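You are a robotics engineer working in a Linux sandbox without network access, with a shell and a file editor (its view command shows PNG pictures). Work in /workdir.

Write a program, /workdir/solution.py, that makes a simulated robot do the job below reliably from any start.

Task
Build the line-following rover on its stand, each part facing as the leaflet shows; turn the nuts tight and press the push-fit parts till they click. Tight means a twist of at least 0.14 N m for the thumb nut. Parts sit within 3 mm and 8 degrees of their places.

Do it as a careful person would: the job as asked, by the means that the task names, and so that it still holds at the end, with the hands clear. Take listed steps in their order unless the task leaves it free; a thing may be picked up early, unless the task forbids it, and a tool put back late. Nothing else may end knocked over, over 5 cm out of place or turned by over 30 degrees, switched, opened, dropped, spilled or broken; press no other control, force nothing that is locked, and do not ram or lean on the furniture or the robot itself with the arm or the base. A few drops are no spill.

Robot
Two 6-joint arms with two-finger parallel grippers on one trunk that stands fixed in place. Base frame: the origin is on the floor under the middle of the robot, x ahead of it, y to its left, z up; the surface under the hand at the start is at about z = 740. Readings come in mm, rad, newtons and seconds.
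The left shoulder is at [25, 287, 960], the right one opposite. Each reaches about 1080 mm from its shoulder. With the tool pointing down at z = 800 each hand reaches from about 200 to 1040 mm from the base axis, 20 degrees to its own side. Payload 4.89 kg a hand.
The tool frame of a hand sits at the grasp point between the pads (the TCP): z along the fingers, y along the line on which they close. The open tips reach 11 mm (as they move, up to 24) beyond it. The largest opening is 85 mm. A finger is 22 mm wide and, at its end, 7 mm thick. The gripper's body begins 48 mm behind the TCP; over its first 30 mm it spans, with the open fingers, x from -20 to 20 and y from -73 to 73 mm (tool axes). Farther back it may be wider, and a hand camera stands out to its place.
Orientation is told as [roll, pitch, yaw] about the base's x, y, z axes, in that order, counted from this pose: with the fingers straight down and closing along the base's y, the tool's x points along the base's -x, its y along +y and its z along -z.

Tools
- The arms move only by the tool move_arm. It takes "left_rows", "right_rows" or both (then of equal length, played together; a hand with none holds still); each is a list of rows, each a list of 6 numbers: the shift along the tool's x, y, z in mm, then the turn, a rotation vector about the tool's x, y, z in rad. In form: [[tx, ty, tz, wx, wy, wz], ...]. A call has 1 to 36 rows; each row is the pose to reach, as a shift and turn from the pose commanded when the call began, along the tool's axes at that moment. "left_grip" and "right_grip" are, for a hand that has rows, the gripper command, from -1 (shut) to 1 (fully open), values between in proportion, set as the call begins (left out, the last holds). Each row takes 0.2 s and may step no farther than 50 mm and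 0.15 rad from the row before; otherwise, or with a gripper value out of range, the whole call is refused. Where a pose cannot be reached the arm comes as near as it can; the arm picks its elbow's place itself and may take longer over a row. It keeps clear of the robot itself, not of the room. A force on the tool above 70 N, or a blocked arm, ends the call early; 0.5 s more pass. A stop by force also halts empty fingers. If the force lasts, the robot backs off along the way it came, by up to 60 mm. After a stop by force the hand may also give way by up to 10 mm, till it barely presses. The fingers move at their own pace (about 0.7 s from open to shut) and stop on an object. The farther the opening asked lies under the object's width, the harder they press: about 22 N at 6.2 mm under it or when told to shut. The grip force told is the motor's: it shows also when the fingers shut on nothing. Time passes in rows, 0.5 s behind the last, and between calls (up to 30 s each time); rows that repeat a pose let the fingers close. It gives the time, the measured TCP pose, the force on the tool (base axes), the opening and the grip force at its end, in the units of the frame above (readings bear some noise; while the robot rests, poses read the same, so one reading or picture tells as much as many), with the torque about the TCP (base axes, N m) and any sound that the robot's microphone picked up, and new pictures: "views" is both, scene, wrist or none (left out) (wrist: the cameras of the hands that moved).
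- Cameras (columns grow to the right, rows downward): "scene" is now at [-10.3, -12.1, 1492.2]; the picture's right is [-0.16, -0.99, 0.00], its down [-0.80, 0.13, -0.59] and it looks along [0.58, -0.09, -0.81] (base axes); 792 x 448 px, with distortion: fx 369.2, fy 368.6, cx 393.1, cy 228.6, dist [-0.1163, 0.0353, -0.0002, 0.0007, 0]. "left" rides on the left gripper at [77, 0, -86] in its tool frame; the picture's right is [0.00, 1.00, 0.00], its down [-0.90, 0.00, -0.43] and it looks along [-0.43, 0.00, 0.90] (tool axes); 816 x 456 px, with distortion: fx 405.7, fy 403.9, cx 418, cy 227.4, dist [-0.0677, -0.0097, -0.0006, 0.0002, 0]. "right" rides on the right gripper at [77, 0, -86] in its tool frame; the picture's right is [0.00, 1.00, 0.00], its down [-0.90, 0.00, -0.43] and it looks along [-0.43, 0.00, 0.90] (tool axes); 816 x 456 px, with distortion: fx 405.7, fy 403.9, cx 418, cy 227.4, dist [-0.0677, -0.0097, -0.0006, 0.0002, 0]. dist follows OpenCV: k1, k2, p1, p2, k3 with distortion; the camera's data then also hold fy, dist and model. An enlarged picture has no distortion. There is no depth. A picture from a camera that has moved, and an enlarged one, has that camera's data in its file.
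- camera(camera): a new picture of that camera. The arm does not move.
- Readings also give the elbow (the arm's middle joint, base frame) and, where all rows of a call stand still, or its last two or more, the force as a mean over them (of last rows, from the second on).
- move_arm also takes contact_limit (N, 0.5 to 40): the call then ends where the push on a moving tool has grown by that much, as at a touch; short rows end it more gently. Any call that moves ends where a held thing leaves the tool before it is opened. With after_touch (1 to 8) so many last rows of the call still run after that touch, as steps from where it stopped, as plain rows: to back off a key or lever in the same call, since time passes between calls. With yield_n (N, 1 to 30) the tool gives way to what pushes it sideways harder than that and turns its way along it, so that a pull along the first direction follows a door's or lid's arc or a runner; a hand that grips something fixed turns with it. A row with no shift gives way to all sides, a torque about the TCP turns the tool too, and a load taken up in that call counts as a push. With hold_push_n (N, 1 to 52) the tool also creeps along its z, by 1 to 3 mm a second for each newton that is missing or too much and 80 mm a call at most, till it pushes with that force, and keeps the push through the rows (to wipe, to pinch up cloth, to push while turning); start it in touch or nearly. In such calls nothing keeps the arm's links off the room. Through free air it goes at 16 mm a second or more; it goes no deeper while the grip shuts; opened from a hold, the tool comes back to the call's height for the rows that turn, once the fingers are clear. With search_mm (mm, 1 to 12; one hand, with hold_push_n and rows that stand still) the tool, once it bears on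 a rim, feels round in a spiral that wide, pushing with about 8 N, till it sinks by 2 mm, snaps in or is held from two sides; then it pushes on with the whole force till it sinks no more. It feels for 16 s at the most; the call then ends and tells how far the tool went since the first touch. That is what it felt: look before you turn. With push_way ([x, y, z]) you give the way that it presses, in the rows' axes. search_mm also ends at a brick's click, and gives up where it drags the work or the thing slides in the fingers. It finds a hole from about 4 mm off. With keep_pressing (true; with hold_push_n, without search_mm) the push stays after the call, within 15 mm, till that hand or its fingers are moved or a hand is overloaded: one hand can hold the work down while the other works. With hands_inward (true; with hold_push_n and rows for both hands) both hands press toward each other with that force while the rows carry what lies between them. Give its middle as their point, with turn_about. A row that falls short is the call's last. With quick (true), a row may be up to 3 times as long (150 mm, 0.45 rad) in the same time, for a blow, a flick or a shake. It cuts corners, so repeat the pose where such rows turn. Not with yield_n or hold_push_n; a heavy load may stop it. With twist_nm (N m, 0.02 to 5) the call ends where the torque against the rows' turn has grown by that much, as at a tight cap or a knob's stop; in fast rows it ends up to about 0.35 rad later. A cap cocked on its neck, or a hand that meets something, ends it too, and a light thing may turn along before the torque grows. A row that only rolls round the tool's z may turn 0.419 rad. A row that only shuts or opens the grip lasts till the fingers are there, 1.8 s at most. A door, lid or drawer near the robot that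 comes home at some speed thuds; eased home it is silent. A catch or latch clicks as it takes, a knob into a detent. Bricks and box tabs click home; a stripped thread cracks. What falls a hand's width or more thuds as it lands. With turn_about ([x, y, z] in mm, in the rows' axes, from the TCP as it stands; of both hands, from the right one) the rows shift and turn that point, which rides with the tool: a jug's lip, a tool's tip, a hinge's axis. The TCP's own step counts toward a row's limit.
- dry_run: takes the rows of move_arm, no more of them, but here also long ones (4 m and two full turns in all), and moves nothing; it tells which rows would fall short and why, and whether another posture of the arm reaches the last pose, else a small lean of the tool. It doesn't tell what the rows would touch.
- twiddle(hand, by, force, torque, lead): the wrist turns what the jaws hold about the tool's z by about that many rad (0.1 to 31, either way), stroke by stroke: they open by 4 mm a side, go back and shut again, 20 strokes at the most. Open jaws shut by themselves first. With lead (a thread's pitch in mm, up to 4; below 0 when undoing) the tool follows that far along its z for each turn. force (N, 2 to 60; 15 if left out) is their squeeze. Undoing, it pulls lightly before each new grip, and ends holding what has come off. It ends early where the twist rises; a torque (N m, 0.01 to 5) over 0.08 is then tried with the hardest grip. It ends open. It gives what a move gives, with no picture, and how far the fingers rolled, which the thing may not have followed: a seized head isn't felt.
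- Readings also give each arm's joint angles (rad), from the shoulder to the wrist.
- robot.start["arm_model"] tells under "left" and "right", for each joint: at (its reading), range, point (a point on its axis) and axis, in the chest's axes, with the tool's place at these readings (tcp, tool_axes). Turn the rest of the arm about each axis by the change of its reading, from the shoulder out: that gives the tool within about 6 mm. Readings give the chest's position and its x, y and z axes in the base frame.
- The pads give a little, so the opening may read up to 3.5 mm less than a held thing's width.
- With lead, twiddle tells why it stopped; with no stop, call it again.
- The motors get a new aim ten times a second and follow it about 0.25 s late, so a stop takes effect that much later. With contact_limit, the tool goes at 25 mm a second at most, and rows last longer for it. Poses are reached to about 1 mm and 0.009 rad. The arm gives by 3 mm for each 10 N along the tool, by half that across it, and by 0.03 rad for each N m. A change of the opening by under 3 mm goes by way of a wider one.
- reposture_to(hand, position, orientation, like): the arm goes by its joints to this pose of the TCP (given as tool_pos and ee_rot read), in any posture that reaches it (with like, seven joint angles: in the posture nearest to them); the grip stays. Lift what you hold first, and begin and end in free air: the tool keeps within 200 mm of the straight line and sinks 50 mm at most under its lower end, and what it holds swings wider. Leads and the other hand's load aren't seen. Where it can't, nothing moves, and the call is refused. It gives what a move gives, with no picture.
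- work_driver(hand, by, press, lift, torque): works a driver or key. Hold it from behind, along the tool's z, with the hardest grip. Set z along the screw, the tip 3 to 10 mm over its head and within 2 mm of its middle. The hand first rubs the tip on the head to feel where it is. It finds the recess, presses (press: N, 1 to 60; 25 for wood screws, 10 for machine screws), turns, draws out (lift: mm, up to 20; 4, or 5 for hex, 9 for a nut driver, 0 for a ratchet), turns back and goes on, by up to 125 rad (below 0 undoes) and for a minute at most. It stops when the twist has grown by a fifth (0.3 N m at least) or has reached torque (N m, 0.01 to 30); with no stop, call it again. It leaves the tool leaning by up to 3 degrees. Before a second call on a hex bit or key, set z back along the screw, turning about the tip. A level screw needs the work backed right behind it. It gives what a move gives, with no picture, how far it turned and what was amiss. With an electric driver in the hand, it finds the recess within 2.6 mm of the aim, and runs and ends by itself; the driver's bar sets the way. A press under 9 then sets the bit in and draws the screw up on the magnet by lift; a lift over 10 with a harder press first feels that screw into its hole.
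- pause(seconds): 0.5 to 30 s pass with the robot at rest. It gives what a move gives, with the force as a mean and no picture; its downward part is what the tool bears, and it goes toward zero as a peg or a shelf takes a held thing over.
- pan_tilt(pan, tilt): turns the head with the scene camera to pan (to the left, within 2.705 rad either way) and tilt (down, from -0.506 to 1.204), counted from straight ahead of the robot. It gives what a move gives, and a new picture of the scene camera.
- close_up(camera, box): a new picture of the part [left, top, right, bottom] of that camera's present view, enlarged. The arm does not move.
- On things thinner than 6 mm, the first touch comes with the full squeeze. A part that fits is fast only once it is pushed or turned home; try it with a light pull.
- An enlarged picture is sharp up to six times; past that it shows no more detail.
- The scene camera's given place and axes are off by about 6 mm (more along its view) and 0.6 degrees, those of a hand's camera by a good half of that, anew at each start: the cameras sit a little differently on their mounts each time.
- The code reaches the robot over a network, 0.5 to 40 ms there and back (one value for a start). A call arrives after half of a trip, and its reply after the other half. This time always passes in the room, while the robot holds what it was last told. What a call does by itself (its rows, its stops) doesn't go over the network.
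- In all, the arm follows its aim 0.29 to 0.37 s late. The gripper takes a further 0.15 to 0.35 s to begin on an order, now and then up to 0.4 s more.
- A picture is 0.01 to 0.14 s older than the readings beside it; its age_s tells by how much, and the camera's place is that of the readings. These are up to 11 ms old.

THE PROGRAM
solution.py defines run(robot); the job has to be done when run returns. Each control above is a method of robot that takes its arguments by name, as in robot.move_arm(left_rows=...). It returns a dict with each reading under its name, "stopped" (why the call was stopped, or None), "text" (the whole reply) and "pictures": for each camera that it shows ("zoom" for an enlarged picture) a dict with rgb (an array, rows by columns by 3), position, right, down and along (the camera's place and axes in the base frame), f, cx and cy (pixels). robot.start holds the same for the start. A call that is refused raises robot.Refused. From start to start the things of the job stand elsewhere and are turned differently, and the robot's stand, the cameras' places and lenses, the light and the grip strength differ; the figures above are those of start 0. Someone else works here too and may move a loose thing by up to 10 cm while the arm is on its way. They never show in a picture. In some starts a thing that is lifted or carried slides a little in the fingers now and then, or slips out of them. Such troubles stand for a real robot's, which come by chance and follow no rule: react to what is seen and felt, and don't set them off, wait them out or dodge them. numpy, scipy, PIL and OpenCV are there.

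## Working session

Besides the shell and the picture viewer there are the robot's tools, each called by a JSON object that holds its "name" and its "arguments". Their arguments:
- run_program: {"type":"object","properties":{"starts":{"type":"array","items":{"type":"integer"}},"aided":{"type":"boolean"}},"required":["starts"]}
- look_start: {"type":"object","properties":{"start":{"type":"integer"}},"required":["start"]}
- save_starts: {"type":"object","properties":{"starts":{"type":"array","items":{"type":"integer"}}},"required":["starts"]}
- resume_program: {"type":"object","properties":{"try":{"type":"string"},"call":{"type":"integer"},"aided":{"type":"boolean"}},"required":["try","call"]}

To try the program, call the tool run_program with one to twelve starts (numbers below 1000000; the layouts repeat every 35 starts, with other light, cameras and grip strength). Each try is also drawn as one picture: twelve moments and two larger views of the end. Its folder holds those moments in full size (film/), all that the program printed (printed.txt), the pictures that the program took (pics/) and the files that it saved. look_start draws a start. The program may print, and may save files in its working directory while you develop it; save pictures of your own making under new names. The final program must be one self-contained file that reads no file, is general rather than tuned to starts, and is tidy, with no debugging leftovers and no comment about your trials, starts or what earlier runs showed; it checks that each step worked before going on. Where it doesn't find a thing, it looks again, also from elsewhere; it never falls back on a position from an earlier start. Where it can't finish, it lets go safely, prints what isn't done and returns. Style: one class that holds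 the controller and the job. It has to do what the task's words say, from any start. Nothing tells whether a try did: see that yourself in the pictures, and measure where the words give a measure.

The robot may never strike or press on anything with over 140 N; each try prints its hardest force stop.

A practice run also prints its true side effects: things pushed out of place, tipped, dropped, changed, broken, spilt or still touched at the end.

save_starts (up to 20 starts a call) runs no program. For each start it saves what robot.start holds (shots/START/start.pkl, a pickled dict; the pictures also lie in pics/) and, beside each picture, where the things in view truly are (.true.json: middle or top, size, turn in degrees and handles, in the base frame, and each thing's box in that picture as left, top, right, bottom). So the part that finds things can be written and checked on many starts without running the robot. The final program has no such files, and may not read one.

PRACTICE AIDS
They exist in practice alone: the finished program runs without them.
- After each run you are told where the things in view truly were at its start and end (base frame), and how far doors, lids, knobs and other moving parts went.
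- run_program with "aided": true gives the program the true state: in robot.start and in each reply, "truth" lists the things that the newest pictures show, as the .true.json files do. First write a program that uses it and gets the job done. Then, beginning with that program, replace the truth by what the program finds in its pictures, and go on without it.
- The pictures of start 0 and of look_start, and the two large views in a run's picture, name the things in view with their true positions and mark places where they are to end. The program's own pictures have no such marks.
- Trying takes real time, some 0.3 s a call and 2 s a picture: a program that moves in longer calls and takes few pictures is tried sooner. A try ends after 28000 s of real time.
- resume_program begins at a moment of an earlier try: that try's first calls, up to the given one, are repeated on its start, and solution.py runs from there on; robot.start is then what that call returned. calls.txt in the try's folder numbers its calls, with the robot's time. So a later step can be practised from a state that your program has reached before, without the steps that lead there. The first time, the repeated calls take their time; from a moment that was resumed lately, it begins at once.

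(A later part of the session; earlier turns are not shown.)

```bash
cd /workdir && cat dev/measure.py dev/cam.py dev/exp.py dev/lib.py dev/survey0.py
```

```text
"""fit model dimensions + pose + per-view camera corrections on several views"""
exec(open('/workdir/dev/lib.py').read())
sys.path.insert(0,'/workdir/dev')
from cam import Cam
def prep(pic):
    c=Cam(pic); c.lab=cv2.GaussianBlur(cv2.cvtColor(c.rgb.astype(np.float32)/255,cv2.COLOR_RGB2Lab),(0,0),0.7); return c
def search(c,uv,n,L):
    t=np.arange(-L-1,L+1.1,0.5); g=(uv[:,None]+t[None,:,None]*n[:,None]).astype(np.float32)
    tt=np.c_[-n[:,1],n[:,0]].astype(np.float32)[:,None]
    F=sum(cv2.remap(c.lab,g+k*tt,None,cv2.INTER_LINEAR) for k in (-1.5,0,1.5))/3*np.array([1,1.5,1.5])
    G=np.linalg.norm(F[:,2:]-F[:,:-2],axis=2); t=t[1:-1]
    S=G*np.exp(-0.5*(t/(L*0.8))**2); k=np.clip(S.argmax(1),1,len(t)-2); i=np.arange(len(k))
    a,b,d=G[i,k-1],G[i,k],G[i,k+1]; off=np.clip(0.5*(a-d)/np.minimum(a-2*b+d,-1e-6),-1,1)*0.5
    h,w=c.rgb.shape[:2]; ok=(b>=a)&(b>=d)&(uv[:,0]>5)&(uv[:,0]<w-5)&(uv[:,1]>5)&(uv[:,1]<h-5)
    return t[k]+off, np.minimum(b/8,1)*ok*(b>2)
def fit(make,par,T,cams,free,ranges=(3,2,1.2,0.8,0.6),spacing=2.0,dof=range(6),cam_sigma=1.0,skip=(),verbose=True):
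    par=dict(par); free=list(free); nv=len(cams); P0=[(c.p.copy(),c.R.copy()) for c in cams]; D=np.zeros((nv,6))
    for Lmm in ranges:
        body=shape(make(Record(**par)),spacing); alt=[]
        for k in free:
            for e in (0.01,-0.01):
                b=shape(make(Record(**{**par,k:par[k]+e})),spacing)
                if len(b.edges)==len(body.edges): break
            alt.append((b,e))
        A=[];B=[];W=[];n=6+len(free)+6*nv
        for v,c in enumerate(cams):
            eye=apply(inverse(T),c.p); o=outline(body,eye); P=apply(T,o.points); uv=c.proj(P)
            nn=c.proj(P+0.01*o.out@T[:3,:3].T)-uv
            tg=unit(c.proj(P+0.01*body.edges[o.index,3:6]@T[:3,:3].T)-uv); nn=np.c_[-tg[:,1],tg[:,0]]
            px=c.f[0]/np.linalg.norm(P-c.p,axis=1).mean()
            d,w=search(c,uv,nn,max(2,int(Lmm*px))); w=w*np.where(o.crease,0.15,1)*~np.isin(o.inner,[COLOUR[s] for s in skip])
            G=np.stack([((c.proj(P+0.01*e)-uv)*nn).sum(1)/0.01 for e in np.eye(3)],1)/px
            J=np.zeros((len(d),n)); J[:,:3]=G; J[:,3:6]=np.cross(P-T[:3,3],G)/50
            for j,(b,e) in enumerate(alt): J[:,6+j]=(((outline(b,eye).all[o.index]-o.points)/e)@T[:3,:3].T*G).sum(1)
            s=6+len(free)+6*v; J[:,s:s+3]=-G; J[:,s+3:s+6]=-np.cross(P-c.p,G)/200
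            A.append(J);B.append(d/px);W.append(w)
        A=np.vstack(A);B=np.concatenate(B);W=np.concatenate(W); x=np.zeros(n)
        pri=np.r_[[1e-3 if k in dof else 1e6 for k in range(6)],np.full(len(free),0.3),np.tile([1,1,1,3,3,3],nv)*0.1/cam_sigma**2]
        cur=np.r_[np.zeros(6+len(free)),D.ravel()]
        for it in range(8):
            r=B-A@x; w=W/(1+(r/(Lmm*(0.5 if it<3 else 0.2)))**2)
            x=np.linalg.solve(A.T@(A*w[:,None])+np.diag(pri),A.T@(w*B)-pri*cur)
        T=pose(T[:3,3]+x[:3],turn(x[3:6]/50)@T[:3,:3])
        for j,k in enumerate(free): par[k]+=x[6+j]
        D+=x[6+len(free):].reshape(nv,6)
        for v,c in enumerate(cams): c.p=P0[v][0]+D[v,:3]; c.R=turn(D[v,3:]/200)@P0[v][1]
    if verbose: print('res',np.median(abs(r[W>0.5])).round(3),'T',T[:3,3],np.degrees(turn_vector(T[:3,:3])),{k:round(float(v),2) for k,v in par.items()})
    return par,T,D
def draw(c,body,T,sc=1):
    im=cv2.resize(c.rgb[:,:,::-1],None,fx=sc,fy=sc,interpolation=cv2.INTER_CUBIC); o=outline(body,apply(inverse(T),c.p))
    for (u,v),cr in zip((c.proj(apply(T,o.points))+0.5)*sc-0.5,o.crease): cv2.circle(im,(int(u*16),int(v*16)),14,(0,255,0) if cr else (255,0,255),-1,cv2.LINE_AA,4)
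    return im
import numpy as np, json, cv2
class Cam:
    def __init__(s,d,rgb=None):
        s.p=np.array(d['position'],float); R=np.array([d['right'],d['down'],d['along']],float).T
        u,_,vt=np.linalg.svd(R); s.R=u@vt
        s.f=np.array([d['f'],d.get('fy',d['f'])]); s.c=np.array([d['cx'],d['cy']]); s.dist=np.array(d.get('dist',[0]*5),float)
        s.rgb=d.get('rgb',rgb)
    def K(s): return np.array([[s.f[0],0,s.c[0]],[0,s.f[1],s.c[1]],[0,0,1]])
    def proj(s,P):
        q=(np.atleast_2d(P)-s.p)@s.R; x=q[:,0]/q[:,2]; y=q[:,1]/q[:,2]; r=x*x+y*y
        k1,k2,p1,p2,k3=s.dist; g=1+r*(k1+r*(k2+r*k3))
        return np.c_[x*g+2*p1*x*y+p2*(r+2*x*x), y*g+p1*(r+2*y*y)+2*p2*x*y]*s.f+s.c
    def ray(s,uv):
        n=cv2.undistortPointsIter(np.atleast_2d(np.array(uv,float))[:,None],s.K(),s.dist,None,None,(3,30,1e-9))[:,0]
        return np.c_[n,np.ones(len(n))]@s.R.T
    def plane(s,uv,z):
        d=s.ray(uv); return s.p+d*((z-s.p[2])/d[:,2])[:,None]
def load(f):
    f=f.replace('.png','').replace('.json','')
    return Cam(json.load(open(f+'.json')),cv2.imread(f+'.png')[:,:,::-1].copy())
import os,pickle
np.set_printoptions(precision=2,suppress=True,linewidth=160)
DOWN=np.diag([-1.0,1,-1])
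class E:
    def __init__(s,robot):
        s.robot=robot; s.state=robot.start; s.aim={h:s.tool(h) for h in('left','right')}
    def tool(s,h): return pose(s.state[h+'_tool_pos'],Rotation.from_euler('xyz',s.state[h+'_ee_rot']).as_matrix()@DOWN)
    def move(s,h,*goals,grip=None,pace=45,rest=1,tag=None,sync=False,**kw):
        base=s.aim[h]; path=[]; last=base
        for g in goals:
            d,a=gap(last,g); n=int(max(1,np.ceil(d/pace),np.ceil(a/0.14))); w=turn_vector(last[:3,:3].T@g[:3,:3])
            path+=[pose(last[:3,3]+(g[:3,3]-last[:3,3])*(i+1)/n,last[:3,:3]@turn(w*(i+1)/n)) for i in range(n)]; last=g
        path+=[last]*rest
        while path:
            part,path=path[:36],path[36:]
            rel=[inverse(s.aim[h])@p for p in part]
            a={h+'_rows':[np.r_[r[:3,3],turn_vector(r[:3,:3])].tolist() for r in rel]}
            if grip is not None: a[h+'_grip']=float(np.clip(grip/42.5-1,-1,1))
            s.state=s.robot.move_arm(**a,**kw); s.aim[h]=part[-1]
            if s.state['stopped']: break
        if tag: s.say(h,tag)
        if s.state['stopped'] or sync or gap(s.aim[h],s.tool(h))[0]>15: s.aim[h]=pose(s.tool(h)[:3,3],s.aim[h][:3,:3])
    def say(s,h,tag):
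        t=s.tool(h); st=s.state
        extra=[l for l in st['text'].split('\n') if not l.startswith(('left','right','chest','head','time'))]
        print(f"{tag}: t{st['time']} p{t[:3,3]} e{t[:3,3]-s.aim[h][:3,3]} r{turn_vector(t[:3,:3]@s.aim[h][:3,:3].T)*1000} F{st[h+'_wrist_force']} M{st[h+'_ft_torque']} w{st[h+'_width']} g{st[h+'_gripper_force']}",extra)
    def by(s,h,d,**kw): s.move(h,shifted(s.aim[h],d),**kw)
def P(x,y,z,yaw=0,lean=0): return pose((x,y,z),downward(np.radians(yaw),lean))
def tip(w): return 11+np.sqrt(57.13**2-(37.57-(85-w)/2)**2)-43.04
import glob,pickle,sys,time
_src=''.join(open(f).read() for f in sorted(glob.glob('/workdir/src/[a-z]_*.py')))
open('/workdir/tmp/_all.py','w').write(_src)
exec(compile(_src,'/workdir/tmp/_all.py','exec'),globals())
np.set_printoptions(precision=2,suppress=True,linewidth=160)
import numpy as np, pickle, time, os
from scipy.spatial.transform import Rotation as Rot
R0 = np.diag([-1.0, 1.0, -1.0])
def rpy(r,p,y): return Rot.from_euler('xyz',[r,p,y]).as_matrix()@R0
class B:
    def __init__(s, robot):
        s.robot=robot; s.r=robot.start
        s.cmd={h:s.pose(h) for h in ('left','right')}
    def pose(s,h):
        return np.array(s.r[h+'_tool_pos'],float), rpy(*s.r[h+'_ee_rot'])
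    def rows(s,h,p,R,step=45,rstep=0.14):
        p0,Rc=s.cmd[h]
        d=Rc.T@(np.array(p,float)-p0); w=Rot.from_matrix(Rc.T@R).as_rotvec()
        n=int(max(1,np.ceil(np.linalg.norm(d)/step),np.ceil(np.linalg.norm(w)/rstep)))
        return [list(map(float,np.r_[d,w]*(i+1)/n)) for i in range(n)]
    def go(s,h,p,R,grip=None,hold=1,step=45,**kw):
        rows=s.rows(h,p,R,step); rows+= [rows[-1]]*hold
        a={h+'_rows':rows}
        if grip is not None: a[h+'_grip']=grip
        s.r=s.robot.move_arm(**a,**kw)
        s.cmd[h]=(np.array(p,float),R)
        if s.r['stopped']:
            print('STOP',s.r['stopped']); s.cmd[h]=s.pose(h)
        return s.r
    def err(s,h):
        p,R=s.pose(h); pc,Rc=s.cmd[h]
        return np.round(p-pc,2), np.round(Rot.from_matrix(R@Rc.T).as_rotvec(),4)
import numpy as np, json, cv2
class Cam:
    def __init__(s,d,rgb=None):
        s.p=np.array(d['position'],float); R=np.array([d['right'],d['down'],d['along']],float).T
        u,_,vt=np.linalg.svd(R); s.R=u@vt
        s.f=np.array([d['f'],d.get('fy',d['f'])]); s.c=np.array([d['cx'],d['cy']]); s.dist=np.array(d.get('dist',[0]*5),float)
        s.rgb=d.get('rgb',rgb)
    def K(s): return np.array([[s.f[0],0,s.c[0]],[0,s.f[1],s.c[1]],[0,0,1]])
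    def proj(s,P):
        q=(np.atleast_2d(P)-s.p)@s.R; x=q[:,0]/q[:,2]; y=q[:,1]/q[:,2]; r=x*x+y*y
        k1,k2,p1,p2,k3=s.dist; g=1+r*(k1+r*(k2+r*k3))
        return np.c_[x*g+2*p1*x*y+p2*(r+2*x*x), y*g+p1*(r+2*y*y)+2*p2*x*y]*s.f+s.c
    def ray(s,uv):
        n=cv2.undistortPointsIter(np.atleast_2d(np.array(uv,float))[:,None],s.K(),s.dist,None,None,(3,30,1e-9))[:,0]
        return np.c_[n,np.ones(len(n))]@s.R.T
    def plane(s,uv,z):
        d=s.ray(uv); return s.p+d*((z-s.p[2])/d[:,2])[:,None]
def load(f):
    f=f.replace('.png','').replace('.json','')
    return Cam(json.load(open(f+'.json')),cv2.imread(f+'.png')[:,:,::-1].copy())
def run(robot):
    b=B(robot); log=[]; truth={}
    CAM=np.array([77,0,-86.]); AL=np.array([-0.43,0,0.903])
    def keep(r,cam,tag):
        log.append(dict(tag=tag,pic=r['pictures'][cam],truth=r.get('truth'),r={k:v for k,v in r.items() if k not in('pictures','truth')}))
    T=robot.start['truth']
    if isinstance(T,dict): T=T['things']
    W=[t['centre'] for t in T if 'wheel' in t['name']]
    S=np.mean(W,0); sx,sy=S[0],S[1]
    def both(pl,Rl,pr,Rr,views):
        rl=b.rows('left',pl,Rl); rr=b.rows('right',pr,Rr); n=max(len(rl),len(rr))+2
        rl+=[rl[-1]]*(n-len(rl)); rr+=[rr[-1]]*(n-len(rr))
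        b.r=robot.move_arm(left_rows=rl,right_rows=rr,views=views); b.cmd['left']=(np.array(pl,float),Rl); b.cmd['right']=(np.array(pr,float),Rr)
        for h in b.cmd:
            if np.linalg.norm(b.err(h)[0])>5: print('short',h,b.err(h)); b.cmd[h]=b.pose(h)
        return b.r
    both([480,500,1080],rpy(0,0,0),[480,-500,1080],rpy(0,0,0),'none')
    r=robot.pan_tilt(pan=float(np.arctan2(sy,sx)),tilt=float(np.arctan2(750,sx+40))); keep(r,'scene','scene')
    c=Cam(r['pictures']['scene'])
    for x0,x1 in ((-240,60),(40,400)):
        for y0,y1 in ((480,0),(0,-480)):
            uv=c.proj(np.array([[sx+x,sy+y,750] for x in (x0,x1) for y in (y0,y1)]))
            box=[int(v) for v in np.r_[uv.min(0),uv.max(0)]]
            keep(robot.close_up(camera='scene',box=box),'zoom','zoom')
    R=rpy(0,0.3,0)
    for dx in (-150,0,130):
        p=[np.array([sx+dx,sy+s*230,1090])-R@CAM for s in (1,-1)]
        r=both(p[0],R,p[1],R,'wrist'); keep(r,'left','left'); keep(r,'right','right')
    pickle.dump(log,open('log.pkl','wb'))
```

View /workdir/start0/pics/000_scene.png

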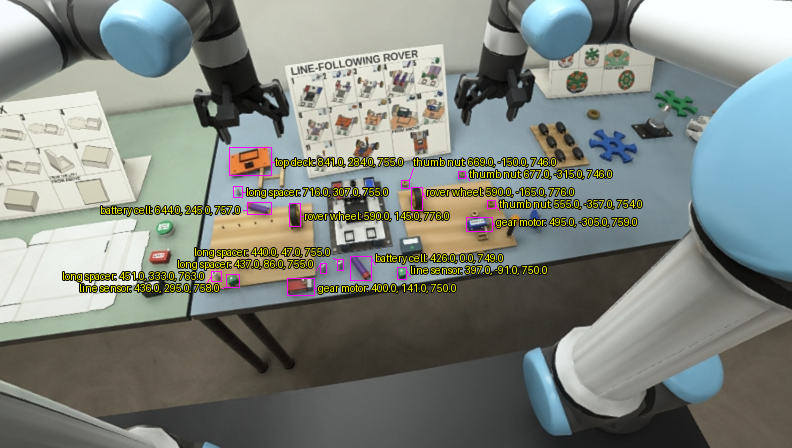

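```bash
cd /workdir && ls runs/006_start0/pics runs/005_start1/pics | head -120; cat dev/mont.py dev/ortho.py; cat tmp/x2.py; cat runs/008_start1/printed.txt | cut -c1-260 | head -120
```

```text
runs/005_start1/pics:
000_left.json
000_left.png
000_right.json
000_right.png
000_scene.json
000_scene.png
005_right.json
005_right.png
006_zoom.json
006_zoom.png
007_right.json
007_right.png
008_zoom.json
008_zoom.png
009_right.json
009_right.png
011_zoom.json
011_zoom.png
014_right.json
014_right.png
015_zoom.json
015_zoom.png
019_right.json
019_right.png
020_zoom.json
020_zoom.png
021_right.json
021_right.png
022_zoom.json
022_zoom.png
026_right.json
026_right.png
027_zoom.json
027_zoom.png
030_right.json
030_right.png
031_zoom.json
031_zoom.png
036_right.json
036_right.png
037_zoom.json
037_zoom.png
041_right.json
041_right.png
042_zoom.json
042_zoom.png
043_right.json
043_right.png
044_zoom.json
044_zoom.png
048_right.json
048_right.png
049_zoom.json
049_zoom.png
055_zoom.json
055_zoom.png
058_zoom.json
058_zoom.png
062_zoom.json
062_zoom.png
068_zoom.json
068_zoom.png
073_zoom.json
073_zoom.png
076_zoom.json
076_zoom.png
080_zoom.json
080_zoom.png
086_zoom.json
086_zoom.png
091_zoom.json
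091_zoom.png
094_zoom.json
094_zoom.png
099_zoom.json
099_zoom.png
105_zoom.json
105_zoom.png
110_zoom.json
110_zoom.png
112_zoom.json
112_zoom.png
117_zoom.json
117_zoom.png
123_zoom.json
123_zoom.png
127_zoom.json
127_zoom.png
130_zoom.json
130_zoom.png
134_zoom.json
134_zoom.png
140_zoom.json
140_zoom.png
145_zoom.json
145_zoom.png
147_zoom.json
147_zoom.png
152_zoom.json
152_zoom.png
157_zoom.json
157_zoom.png
162_zoom.json
162_zoom.png
164_zoom.json
164_zoom.png
169_zoom.json
169_zoom.png
175_zoom.json
175_zoom.png
180_zoom.json
180_zoom.png
185_zoom.json
185_zoom.png
189_zoom.json
189_zoom.png
195_zoom.json
195_zoom.png
199_zoom.json
import sys,cv2,numpy as np
# usage: mont.py out cols scale rot files...
out=sys.argv[1]; cols=int(sys.argv[2]); sc=float(sys.argv[3]); rot=int(sys.argv[4])
ims=[cv2.imread(f) for f in sys.argv[5:]]
H=max(i.shape[0] for i in ims); W=max(i.shape[1] for i in ims)
t=[]
for f,i in zip(sys.argv[5:],ims):
    if rot: i=i[::-1,::-1]
    c=np.zeros((H,W,3),np.uint8); c[:i.shape[0],:i.shape[1]]=i
    c=cv2.resize(c,None,fx=sc,fy=sc,interpolation=cv2.INTER_AREA)
    cv2.putText(c,'/'.join(f.split('/')[-3:])[-28:].replace('pics/','').replace('.png',''),(2,12),0,0.4,(0,255,255),1)
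    t.append(c)
while len(t)%cols: t.append(np.zeros_like(t[0]))
cv2.imwrite(out,np.vstack([np.hstack(t[i:i+cols]) for i in range(0,len(t),cols)]))
import sys,pickle,glob,cv2,numpy as np
sys.path.insert(0,'dev')
from cam import *
def ortho(log,tags=('zoom',),mm=1.25):
    T=[t for e in log for t in (e['truth'] if isinstance(e['truth'],list) else (e['truth'] or {}).get('things',[]))]
    W=np.unique([t['centre'] for t in T if 'wheel' in t['name']],axis=0); S=W.mean(0)
    xs=np.arange(400,-240,-mm)+S[0]; ys=np.arange(490,-490,-mm)+S[1]
    X,Y=np.meshgrid(xs,ys,indexing='ij'); P=np.c_[X.ravel(),Y.ravel(),np.full(X.size,748)]
    out=np.zeros(X.shape+(3,),np.uint8)
    for e in log[::-1]:
        if e['tag'] in tags:
            c=Cam(e['pic']); uv=c.proj(P).reshape(X.shape+(2,)).astype(np.float32)
            h,w=c.rgb.shape[:2]; m=(uv[...,0]>0)&(uv[...,0]<w-1)&(uv[...,1]>0)&(uv[...,1]<h-1)
            out[m]=cv2.remap(c.rgb,uv,None,cv2.INTER_CUBIC)[m]
    return out[:,:,::-1].copy()
if __name__=='__main__':
    t=[]
    for s in sys.argv[2:]:
        f=sorted(glob.glob(f'runs/*_start{s}/log.pkl'))[-1]
        o=ortho(pickle.load(open(f,'rb'))); cv2.putText(o,s,(5,25),0,0.9,(0,0,255),2); t.append(o)
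    cv2.imwrite(sys.argv[1],np.vstack([np.hstack(t[i:i+2]) for i in range(0,len(t),2)]))
def T(x,y,z,yaw=0): return pose((x,y,z),turn(Z*np.radians(yaw)))
C=T(685,-10,772)
def tip(w): return 10.3+np.sqrt(57.13**2-(37.57-(85-w)/2)**2)-43.04
def G(x,y,ztip,w,yaw=0): return pose((x,y,ztip+tip(w)),downward(np.radians(yaw)))
def run(robot):
    e=E(robot)
    def say(h,tag):
        st=e.state; extra=[l for l in st['text'].split('\n') if not l.startswith(('left','right','chest','head','time'))]
        print(f"{tag}: d{e.tool(h)[:3,3]-e.goal[:3,3]} F{st[h+'_wrist_force']} w{st[h+'_width']} g{st[h+'_gripper_force']}",extra,[k for k in st if not k.startswith(('left','right','chest','head','time','text','pic','stopped'))][:0])
    def over(h,g,z=900):
        a=e.aim[h]; up=pose((*a[:2,3],max(z,a[2,3])),a[:3,:3]); g=pose((*g[:2,3],z),g[:3,:3])
        e.move(h,up,pose((up[:3,3]+g[:3,3])/2,downward(0)),g)
    def exact(h,g):
        e.move(h,g)
        for i in range(2):
            d=g[:3,3]-e.tool(h)[:3,3]
            if np.linalg.norm(d)>0.4: e.by(h,d)
    def pick(h,part,g,w,name,extra=16):
        print('==',name); t=part@g; e.goal=t
        over(h,t); e.move(h,shifted(t,Z*30),grip=w+extra,rest=3); exact(h,t); e.by(h,(0,0,0),grip=0,rest=5); say(h,'grip')
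        e.by(h,Z*60,views='wrist'); say(h,'lift')
    def press(h,goal,w,forces=(10,20,30,40),clear=12,way=-Z,opening=10):
        e.goal=goal; over(h,shifted(goal,-way*clear)); exact(h,shifted(goal,-way*clear)); say(h,'over')
        e.by(h,way*(clear+3),pace=2,contact_limit=4,rest=0); say(h,'touch')
        for f in forces:
            e.by(h,(0,0,0),rest=7,hold_push_n=f,push_way=(way@e.aim[h][:3,:3]).tolist(),sync=True); say(h,f'push{f}')
            if 'click' in e.state['text']: break
        e.by(h,(0,0,0),rest=1); say(h,'stay')
        if opening: 
            e.by(h,(0,0,0),grip=w+opening,rest=3); say(h,'open'); e.by(h,Z*70,views='wrist')
    e.move('left',P(480,500,1050)); h='right'
    g=G(-7,0,-2,21); pick(h,T(795,-132,751,53),g,21,'blue',10); press(h,C@T(67,-43,11)@g,21,opening=8)
    g=G(0,-2,-5,55,-90); pick(h,T(690,-165,776),g,55,'wheel'); press(h,C@T(79.4,-69,11)@g,55,clear=25,way=Y)
    g=G(0,0,-1,15); pick(h,T(790,-190,750,80),g,15,'sensor'); press(h,C@T(-83,-26,10)@g,15)
    over(h,P(480,-500,1050),1000); h='left'
    g=G(-7,0,-2,21); pick(h,T(857,329,751,129),g,21,'red',10); press(h,C@T(67,43,11)@g,21,opening=8)
    g=G(0,0,-4,18); pick(h,T(529,300,757,193),g,18,'cell'); press(h,C@T(-7,-17,11)@g,18,opening=4)
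    pick(h,T(666,335,757,246),g,18,'cell'); press(h,C@T(-7,17,11)@g,18,opening=4)
    for p,s in (((644,191,763),(-53,44)),((777,109,755),(23,49)),((809,314,755),(23,-49)),((496,353,755),(-53,-44))):
        g=G(0,0,3,12); pick(h,T(*p),g,12,'spacer'); press(h,C@T(*s,15)@g,12,forces=(5,),clear=52,opening=6)
    D=np.array([[-0.7635, 0.6316, 0.1349, 933.3248], [-0.6278, -0.7748, 0.0743, 190.3766], [0.1514, -0.028, 0.9881, 752.4072], [0.0, 0.0, 0.0, 1.0]]); D[:3,:3]=turn(turn_vector(D[:3,:3]))
    g=G(20,0,1,57); pick(h,D,g,57,'deck'); press(h,C@T(-15,0,33)@g,57,forces=(5,),clear=22)
    over(h,P(480,500,1050),1000); h='right'
    for p,s in (((543,-246,753),(-53,-44)),((502,-299,745),(23,-49))):
        g=G(0,0,-3,20); pick(h,T(*p),g,20,'nut'); press(h,C@T(*s,50)@g,20,forces=(5,),clear=6,opening=0)
        for i in range(3):
            e.state=robot.twiddle(hand=h,by=25,lead=0.8,torque=0.2); say(h,'twiddle'); print(e.state[h+'_ee_rot'],e.state[h+'_ft_torque']); e.aim[h]=e.tool(h)
            if 'twist' in e.state['text']: break
        e.by(h,Z*70,views='wrist')
    g=G(0,0,-2,50); pick(h,T(512,-81,749,136),g,50,'ctrl'); press(h,C@T(5,0,42)@g,50)
    g=G(0,0,0,44); pick(h,T(668,-335.4,772.4,94.6),g,44,'sonar'); press(h,C@T(-51.5,0,57.5)@g,44,clear=20)
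    g=G(0,0,62,20); pick(h,T(546,54,740),g,20,'mast'); over(h,C@T(80,0,0)@g,950); press(h,C@T(80,0,0)@g,20,clear=20)
    over(h,P(480,-500,1050),1000)
    robot.close_up(camera='scene',box=[350,185,460,275])
== blue
grip: d[-0.19  0.19 -0.12] F[-0.4, -1.1, -0.5] w20.6 g31.1 [] []
lift: d[ 0.41  1.39 60.08] F[0.3, -0.2, 0.2] w20.6 g30.6 [] []
over: d[ 0.3   0.2  12.28] F[-0.9, 1.3, 0.1] w0.0 g24.0 [] []
touch: d[-0.1   0.1  -3.02] F[0.2, -0.3, 0.4] w0.0 g24.3 [] []
push10: d[-0.1   0.2  -9.52] F[-2.9, -1.5, 8.2] w0.0 g20.7 [] []
push20: d[ 0.1   0.   -9.82] F[-5.3, -2.7, 19.9] w0.0 g21.0 [] []
push30: d[  0.4   -0.7  -11.12] F[-4.9, -3.6, 30.0] w0.0 g24.4 [] []
push40: d[  0.5   -0.7  -11.32] F[-7.5, -4.9, 39.9] w0.0 g24.6 [] []
stay: d[  0.5   -0.7  -11.32] F[-7.4, -4.4, 39.6] w0.0 g24.2 [] []
open: d[  1.5   -0.2  -10.12] F[0.1, 0.2, 0.1] w29.4 g0.0 [] []
== wheel
grip: d[ 0.5  -0.1  -0.34] F[-0.8, 0.2, 0.1] w54.8 g30.6 [] []
lift: d[ 1.2   0.   62.06] F[-0.4, 0.2, -0.5] w54.8 g31.3 [] []
over: d[  0.2  -24.3   -0.04] F[0.6, -0.2, 0.6] w54.8 g30.9 [] []
touch: d[-0.5   2.4  -1.24] F[0.4, -1.2, -0.5] w54.8 g30.3 [] []
push10: d[-0.2   3.8  -0.94] F[-1.4, -10.9, 0.6] w54.8 g30.3 [] []
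push20: d[-0.2   4.1  -1.04] F[0.1, -22.1, 0.7] w54.8 g30.1 [] []
push30: d[ 0.3   4.4  -0.74] F[-1.1, -27.9, 1.1] w54.8 g30.4 [] []
push40: d[ 0.5   5.8  -0.64] F[-4.0, -41.0, 4.2] w54.8 g30.3 [] []
stay: d[ 0.5   5.8  -0.64] F[-2.0, -40.0, 3.1] w54.8 g31.5 [] []
open: d[ 0.4   5.4  -0.54] F[0.1, -0.1, -0.8] w65.0 g0.1 [] []
== sensor
grip: d[0.   0.4  0.37] F[0.6, 0.4, 0.0] w0.0 g24.9 [] []
lift: d[-0.5  -0.8  60.27] F[-0.8, -0.5, 0.1] w0.0 g25.4 [] []
over: d[-0.3  -0.5  10.67] F[0.5, -0.5, 0.1] w0.0 g25.2 [] []
touch: d[-0.1  -0.3  -4.03] F[0.7, 0.0, 1.0] w0.0 g21.0 [] []
push10: d[-1.   -0.4  -9.63] F[-1.4, -1.6, 10.3] w0.0 g20.7 [] []
push20: d[-1.   -0.4  -9.73] F[-3.6, -4.0, 22.4] w0.0 g21.4 [] []
push30: d[-1.   -0.4  -9.73] F[-5.4, -5.5, 30.6] w0.0 g20.9 [] []
push40: d[-1.   -0.4  -9.73] F[-8.7, -6.7, 41.1] w0.0 g20.7 [] []
stay: d[-1.   -0.4  -9.73] F[-8.6, -6.8, 40.9] w0.0 g21.6 [] []
open: d[-0.3  -0.6  -9.93] F[-0.2, -0.4, -1.0] w26.1 g0.1 [] []
== red
grip: d[ 0.39 -0.06  0.28] F[-0.6, -0.5, 0.3] w20.8 g31.2 [] []
lift: d[ 0.99 -0.36 59.28] F[0.4, 0.3, 0.9] w20.8 g30.3 [] []
over: d[-0.3   0.   11.78] F[-0.2, 1.2, -1.3] w20.8 g31.0 [] []
touch: d[-0.1   0.3   0.18] F[0.3, 0.7, 1.0] w20.8 g30.7 ['heard: snap', "stopped in row 8 (left hand): the force on the tool changed by as much as was asked; the commanded pose now lies on the row's line, as far along as the tool got"] []
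push10: d[ 0.    0.2  -0.02] F[-2.0, 2.0, 10.2] w20.8 g31.0 [] []
push20: d[ 0.1   0.   -0.12] F[-4.7, 3.5, 19.8] w20.8 g30.6 [] []
push30: d[ 0.1   0.2  -0.52] F[-4.7, 3.7, 28.5] w20.8 g31.4 [] []
push40: d[ 0.9   0.   -4.42] F[-7.7, 6.0, 37.9] w21.3 g30.6 [] []
stay: d[ 1.    0.   -4.42] F[-6.0, 5.2, 38.8] w21.3 g31.0 [] []
open: d[ 0.9   0.   -3.92] F[0.3, 0.4, -0.2] w29.0 g0.0 [] []
== cell
grip: d[ 0.8   0.9  -1.04] F[0.2, -0.3, -0.1] w17.7 g31.0 [] []
lift: d[ 2.2   0.9  61.06] F[0.7, -1.0, -0.1] w17.7 g30.9 [] []
over: d[ 0.8  -0.2  12.66] F[0.3, -0.3, 0.5] w17.7 g30.9 [] []
touch: d[0.1  0.3  8.86] F[-3.3, 0.5, 0.2] w17.7 g31.2 ["stopped in row 4 (left hand): the force on the tool changed by as much as was asked; the commanded pose now lies on the row's line, as far along as the tool got"] []
push10: d[0.   0.   7.06] F[-5.8, 1.6, 10.4] w17.7 g31.4 [] []
push20: d[ 0.3  -0.1   1.46] F[-7.2, 0.5, 19.4] w17.7 g30.6 ['heard: snap'] []
push30: d[ 1.1  -0.1  -2.34] F[-9.3, 3.6, 30.7] w17.7 g31.4 [] []
push40: d[ 1.1  -0.1  -2.54] F[-10.4, 3.4, 39.1] w17.7 g30.6 [] []
stay: d[ 1.1  -0.2  -2.64] F[-10.7, 4.0, 38.8] w17.7 g30.7 [] []
open: d[ 1.   -0.1  -2.34] F[0.9, -0.3, 0.8] w22.3 g0.0 [] []
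== cell
grip: d[-0.5  -0.6   0.86] F[-0.4, 0.0, -0.2] w17.6 g30.6 [] []
lift: d[-0.9  -0.8  59.66] F[-0.4, -0.1, -0.8] w17.6 g30.8 [] []
over: d[ 0.1   0.   12.36] F[1.4, -1.2, 5.7] w17.6 g30.6 [] []
touch: d[0.5  0.2  6.46] F[0.8, -1.4, 0.0] w17.6 g31.3 ["stopped in row 5 (left hand): the force on the tool changed by as much as was asked; the commanded pose now lies on the row's line, as far along as the tool got"] []
push10: d[0.5  0.4  6.06] F[1.4, -2.3, 9.7] w17.6 g30.7 [] []
push20: d[0.8  0.2  2.26] F[-1.8, -0.3, 16.1] w17.6 g30.7 [] []
push30: d[ 1.3   0.3  -3.24] F[-5.2, 2.1, 28.6] w17.6 g30.7 ['heard: snap'] []
push40: d[ 1.4   0.3  -3.54] F[-5.1, 2.8, 38.9] w17.6 g30.8 [] []
stay: d[ 1.5   0.3  -3.54] F[-5.5, 3.1, 39.1] w17.6 g30.7 [] []
open: d[ 2.    0.3  -3.54] F[-0.2, -0.2, -0.4] w22.5 g0.1 [] []
== spacer
grip: d[-0.1   0.3   0.02] F[0.3, 0.6, -0.2] w11.3 g30.4 [] []
lift: d[-2.8   0.3  59.62] F[0.2, 0.0, 0.0] w11.3 g31.1 [] []
over: d[ 0.1   0.1  51.52] F[0.4, 0.4, 0.0] w11.3 g31.0 [] []
touch: d[ 0.1  -0.6  44.22] F[-0.7, 0.0, -0.2] w11.3 g31.3 ["stopped in row 6 (left hand): the force on the tool changed by as much as was asked; the commanded pose now lies on the row's line, as far along as the tool got"] []
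push5: d[ 0.    0.   27.82] F[0.1, -0.7, 0.0] w11.3 g31.0 [] []
stay: d[ 0.    0.   27.82] F[0.7, -0.5, 0.0] w11.3 g30.8 [] []
open: d[ 0.    0.   27.82] F[0.5, 0.1, -0.4] w18.4 g0.0 [] []
== spacer
grip: d[-0.1  -0.3   0.02] F[0.0, 0.8, -0.9] w11.4 g31.3 [] []
lift: d[ 0.7   0.5  59.22] F[0.3, 0.4, 0.7] w11.4 g31.7 [] []
over: d[ 0.6  -0.2  52.52] F[0.2, 0.6, -0.6] w11.4 g30.2 [] []
touch: d[ 0.9  -0.6   0.12] F[0.6, -1.0, 0.2] w11.4 g31.3 ["stopped in row 28 (left hand): the force on the tool changed by as much as was asked; the commanded pose now lies on the row's line, as far along as the tool got"] []
push5: d[ 1.   -0.6   0.02] F[-0.5, 0.3, 4.8] w11.4 g31.0 [] []
stay: d[ 1.1  -0.6   0.02] F[-0.9, 0.6, 4.6] w11.4 g30.6 [] []
open: d[ 1.   -0.6   0.12] F[-1.1, 0.2, 0.1] w18.4 g0.1 [] []
== spacer
grip: d[-0.7  -0.5  -0.58] F[0.3, -0.1, 0.5] w11.7 g31.1 [] []
lift: d[-1.4   0.   59.02] F[0.1, 0.0, 0.3] w11.7 g30.7 [] []
over: d[ 0.2  -1.2  51.12] F[0.2, 0.6, -0.4] w11.7 g31.0 [] []
touch: d[ 0.4  -1.   46.42] F[-0.3, 2.3, 1.2] w11.7 g30.8 ["stopped in row 6 (left hand): the force on the tool changed by as much as was asked; the commanded pose now lies on the row's line, as far along as the tool got"] []
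push5: d[ 0.4  -1.3  46.32] F[-0.8, 1.2, 4.2] w11.7 g30.6 [] []
stay: d[ 0.4  -1.2  46.22] F[0.5, 1.8, 3.9] w11.7 g31.0 [] []
open: d[ 0.4  -1.2  46.32] F[-0.2, -0.5, -0.2] w18.2 g0.1 [] []
== spacer
grip: d[ 0.8  -0.8  -0.88] F[0.0, -0.7, 0.0] w11.9 g30.8 [] []
lift: d[ 0.    0.4  60.22] F[0.1, -1.2, -0.2] w11.9 g30.7 [] []
over: d[ 0.3   0.7  52.02] F[0.2, -0.4, -0.7] w11.9 g30.7 [] []
touch: d[-0.1   0.3   2.62] F[0.0, -0.1, 1.4] w11.9 g30.9 ["stopped in row 27 (left hand): the force on the tool changed by as much as was asked; the commanded pose now lies on the row's line, as far along as the tool got"] []
push5: d[0.   0.3  2.52] F[-0.8, 1.2, 3.8] w11.9 g30.7 [] []
stay: d[0.   0.3  2.52] F[-0.5, 0.8, 3.6] w11.9 g30.7 [] []
open: d[0.   0.3  2.72] F[0.5, 0.5, -0.6] w17.9 g0.0 [] []
== deck
grip: d[ 0.21 -1.23  0.71] F[0.4, 0.2, 1.9] w57.2 g30.8 [] []
lift: d[-0.89 -0.43 59.41] F[-0.6, 0.1, -0.5] w57.2 g30.5 [] []
over: d[-11.7 947.1   9.5] F[7.1, -9.8, -0.4] w56.7 g30.9 [] []
touch: d[-12.4 947.2   5. ] F[0.6, -1.5, -1.3] w56.7 g30.2 ["stopped in row 5 (left hand): the force on the tool changed by as much as was asked; the commanded pose now lies on the row's line, as far along as the tool got"] []
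push5: d[-12.3 946.9   5.1] F[0.1, -1.5, -2.4] w56.7 g30.6 [] []
stay: d[-12.3 946.9   5.2] F[0.2, -0.9, -1.7] w56.7 g30.9 [] []
open: d[-12.  947.5   4.8] F[1.0, -1.1, -0.9] w67.3 g0.1 [] []
== nut
grip: d[0.2  0.8  0.04] F[0.2, -0.8, -0.1] w21.3 g30.9 [] []
lift: d[ 0.4   0.6  60.24] F[0.1, 0.4, 0.0] w20.7 g30.3 [] []
over: d[-0.4   0.    6.14] F[0.5, -0.9, -0.8] w20.7 g31.1 [] []
touch: d[0.1  0.2  1.84] F[-0.1, -0.1, -1.3] w20.7 g30.7 ["stopped in row 5 (right hand): the force on the tool changed by as much as was asked; the commanded pose now lies on the row's line, as far along as the tool got"] []
push5: d[-0.5   0.5  -3.16] F[-1.3, 1.4, 4.5] w21.3 g30.7 [] []
stay: d[-0.5   0.5  -3.16] F[-1.6, 2.0, 4.1] w21.3 g31.0 [] []
twiddle: d[-0.9  -0.2  -7.36] F[0.2, 0.6, 0.2] w31.1 g0.1 ['fingers rolled: 17.977', 'strokes: 7'] []
[0.007, 0.003, -2.262] [0.0, -0.02, -0.01]
twiddle: d[-0.3   0.5  -9.26] F[-0.2, 0.4, -0.8] w31.1 g0.0 ['fingers rolled: 15.708', 'strokes: 6'] []
[0.024, -0.007, -2.267] [0.0, 0.0, 0.04]
twiddle: d[-0.8   0.   -9.86] F[-0.6, 0.2, -0.7] w30.7 g0.0 ['fingers rolled: 3.56', 'strokes: 4', 'stopped: the twist at the wrist rose to the torque asked for'] []
[-0.023, -0.012, 0.105] [-0.01, 0.03, 0.0]
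== nut
```

```bash
cd /workdir && python dev/ortho.py tmp/o.png 0 2 3 4 && ls runs/006_start0/pics/*.png && python dev/mont.py tmp/m.png 2 1 0 $(ls runs/006_start2/pics/*_left.png | tail -3) $(ls runs/006_start2/pics/*_right.png | tail -3)
```

```text
runs/006_start0/pics/000_left.png
runs/006_start0/pics/000_right.png
runs/006_start0/pics/000_scene.png
runs/006_start0/pics/002_scene.png
runs/006_start0/pics/003_zoom.png
runs/006_start0/pics/004_zoom.png
runs/006_start0/pics/005_zoom.png
runs/006_start0/pics/006_zoom.png
runs/006_start0/pics/007_left.png
runs/006_start0/pics/007_right.png
runs/006_start0/pics/008_left.png
runs/006_start0/pics/008_right.png
runs/006_start0/pics/009_left.png
runs/006_start0/pics/009_right.png
```

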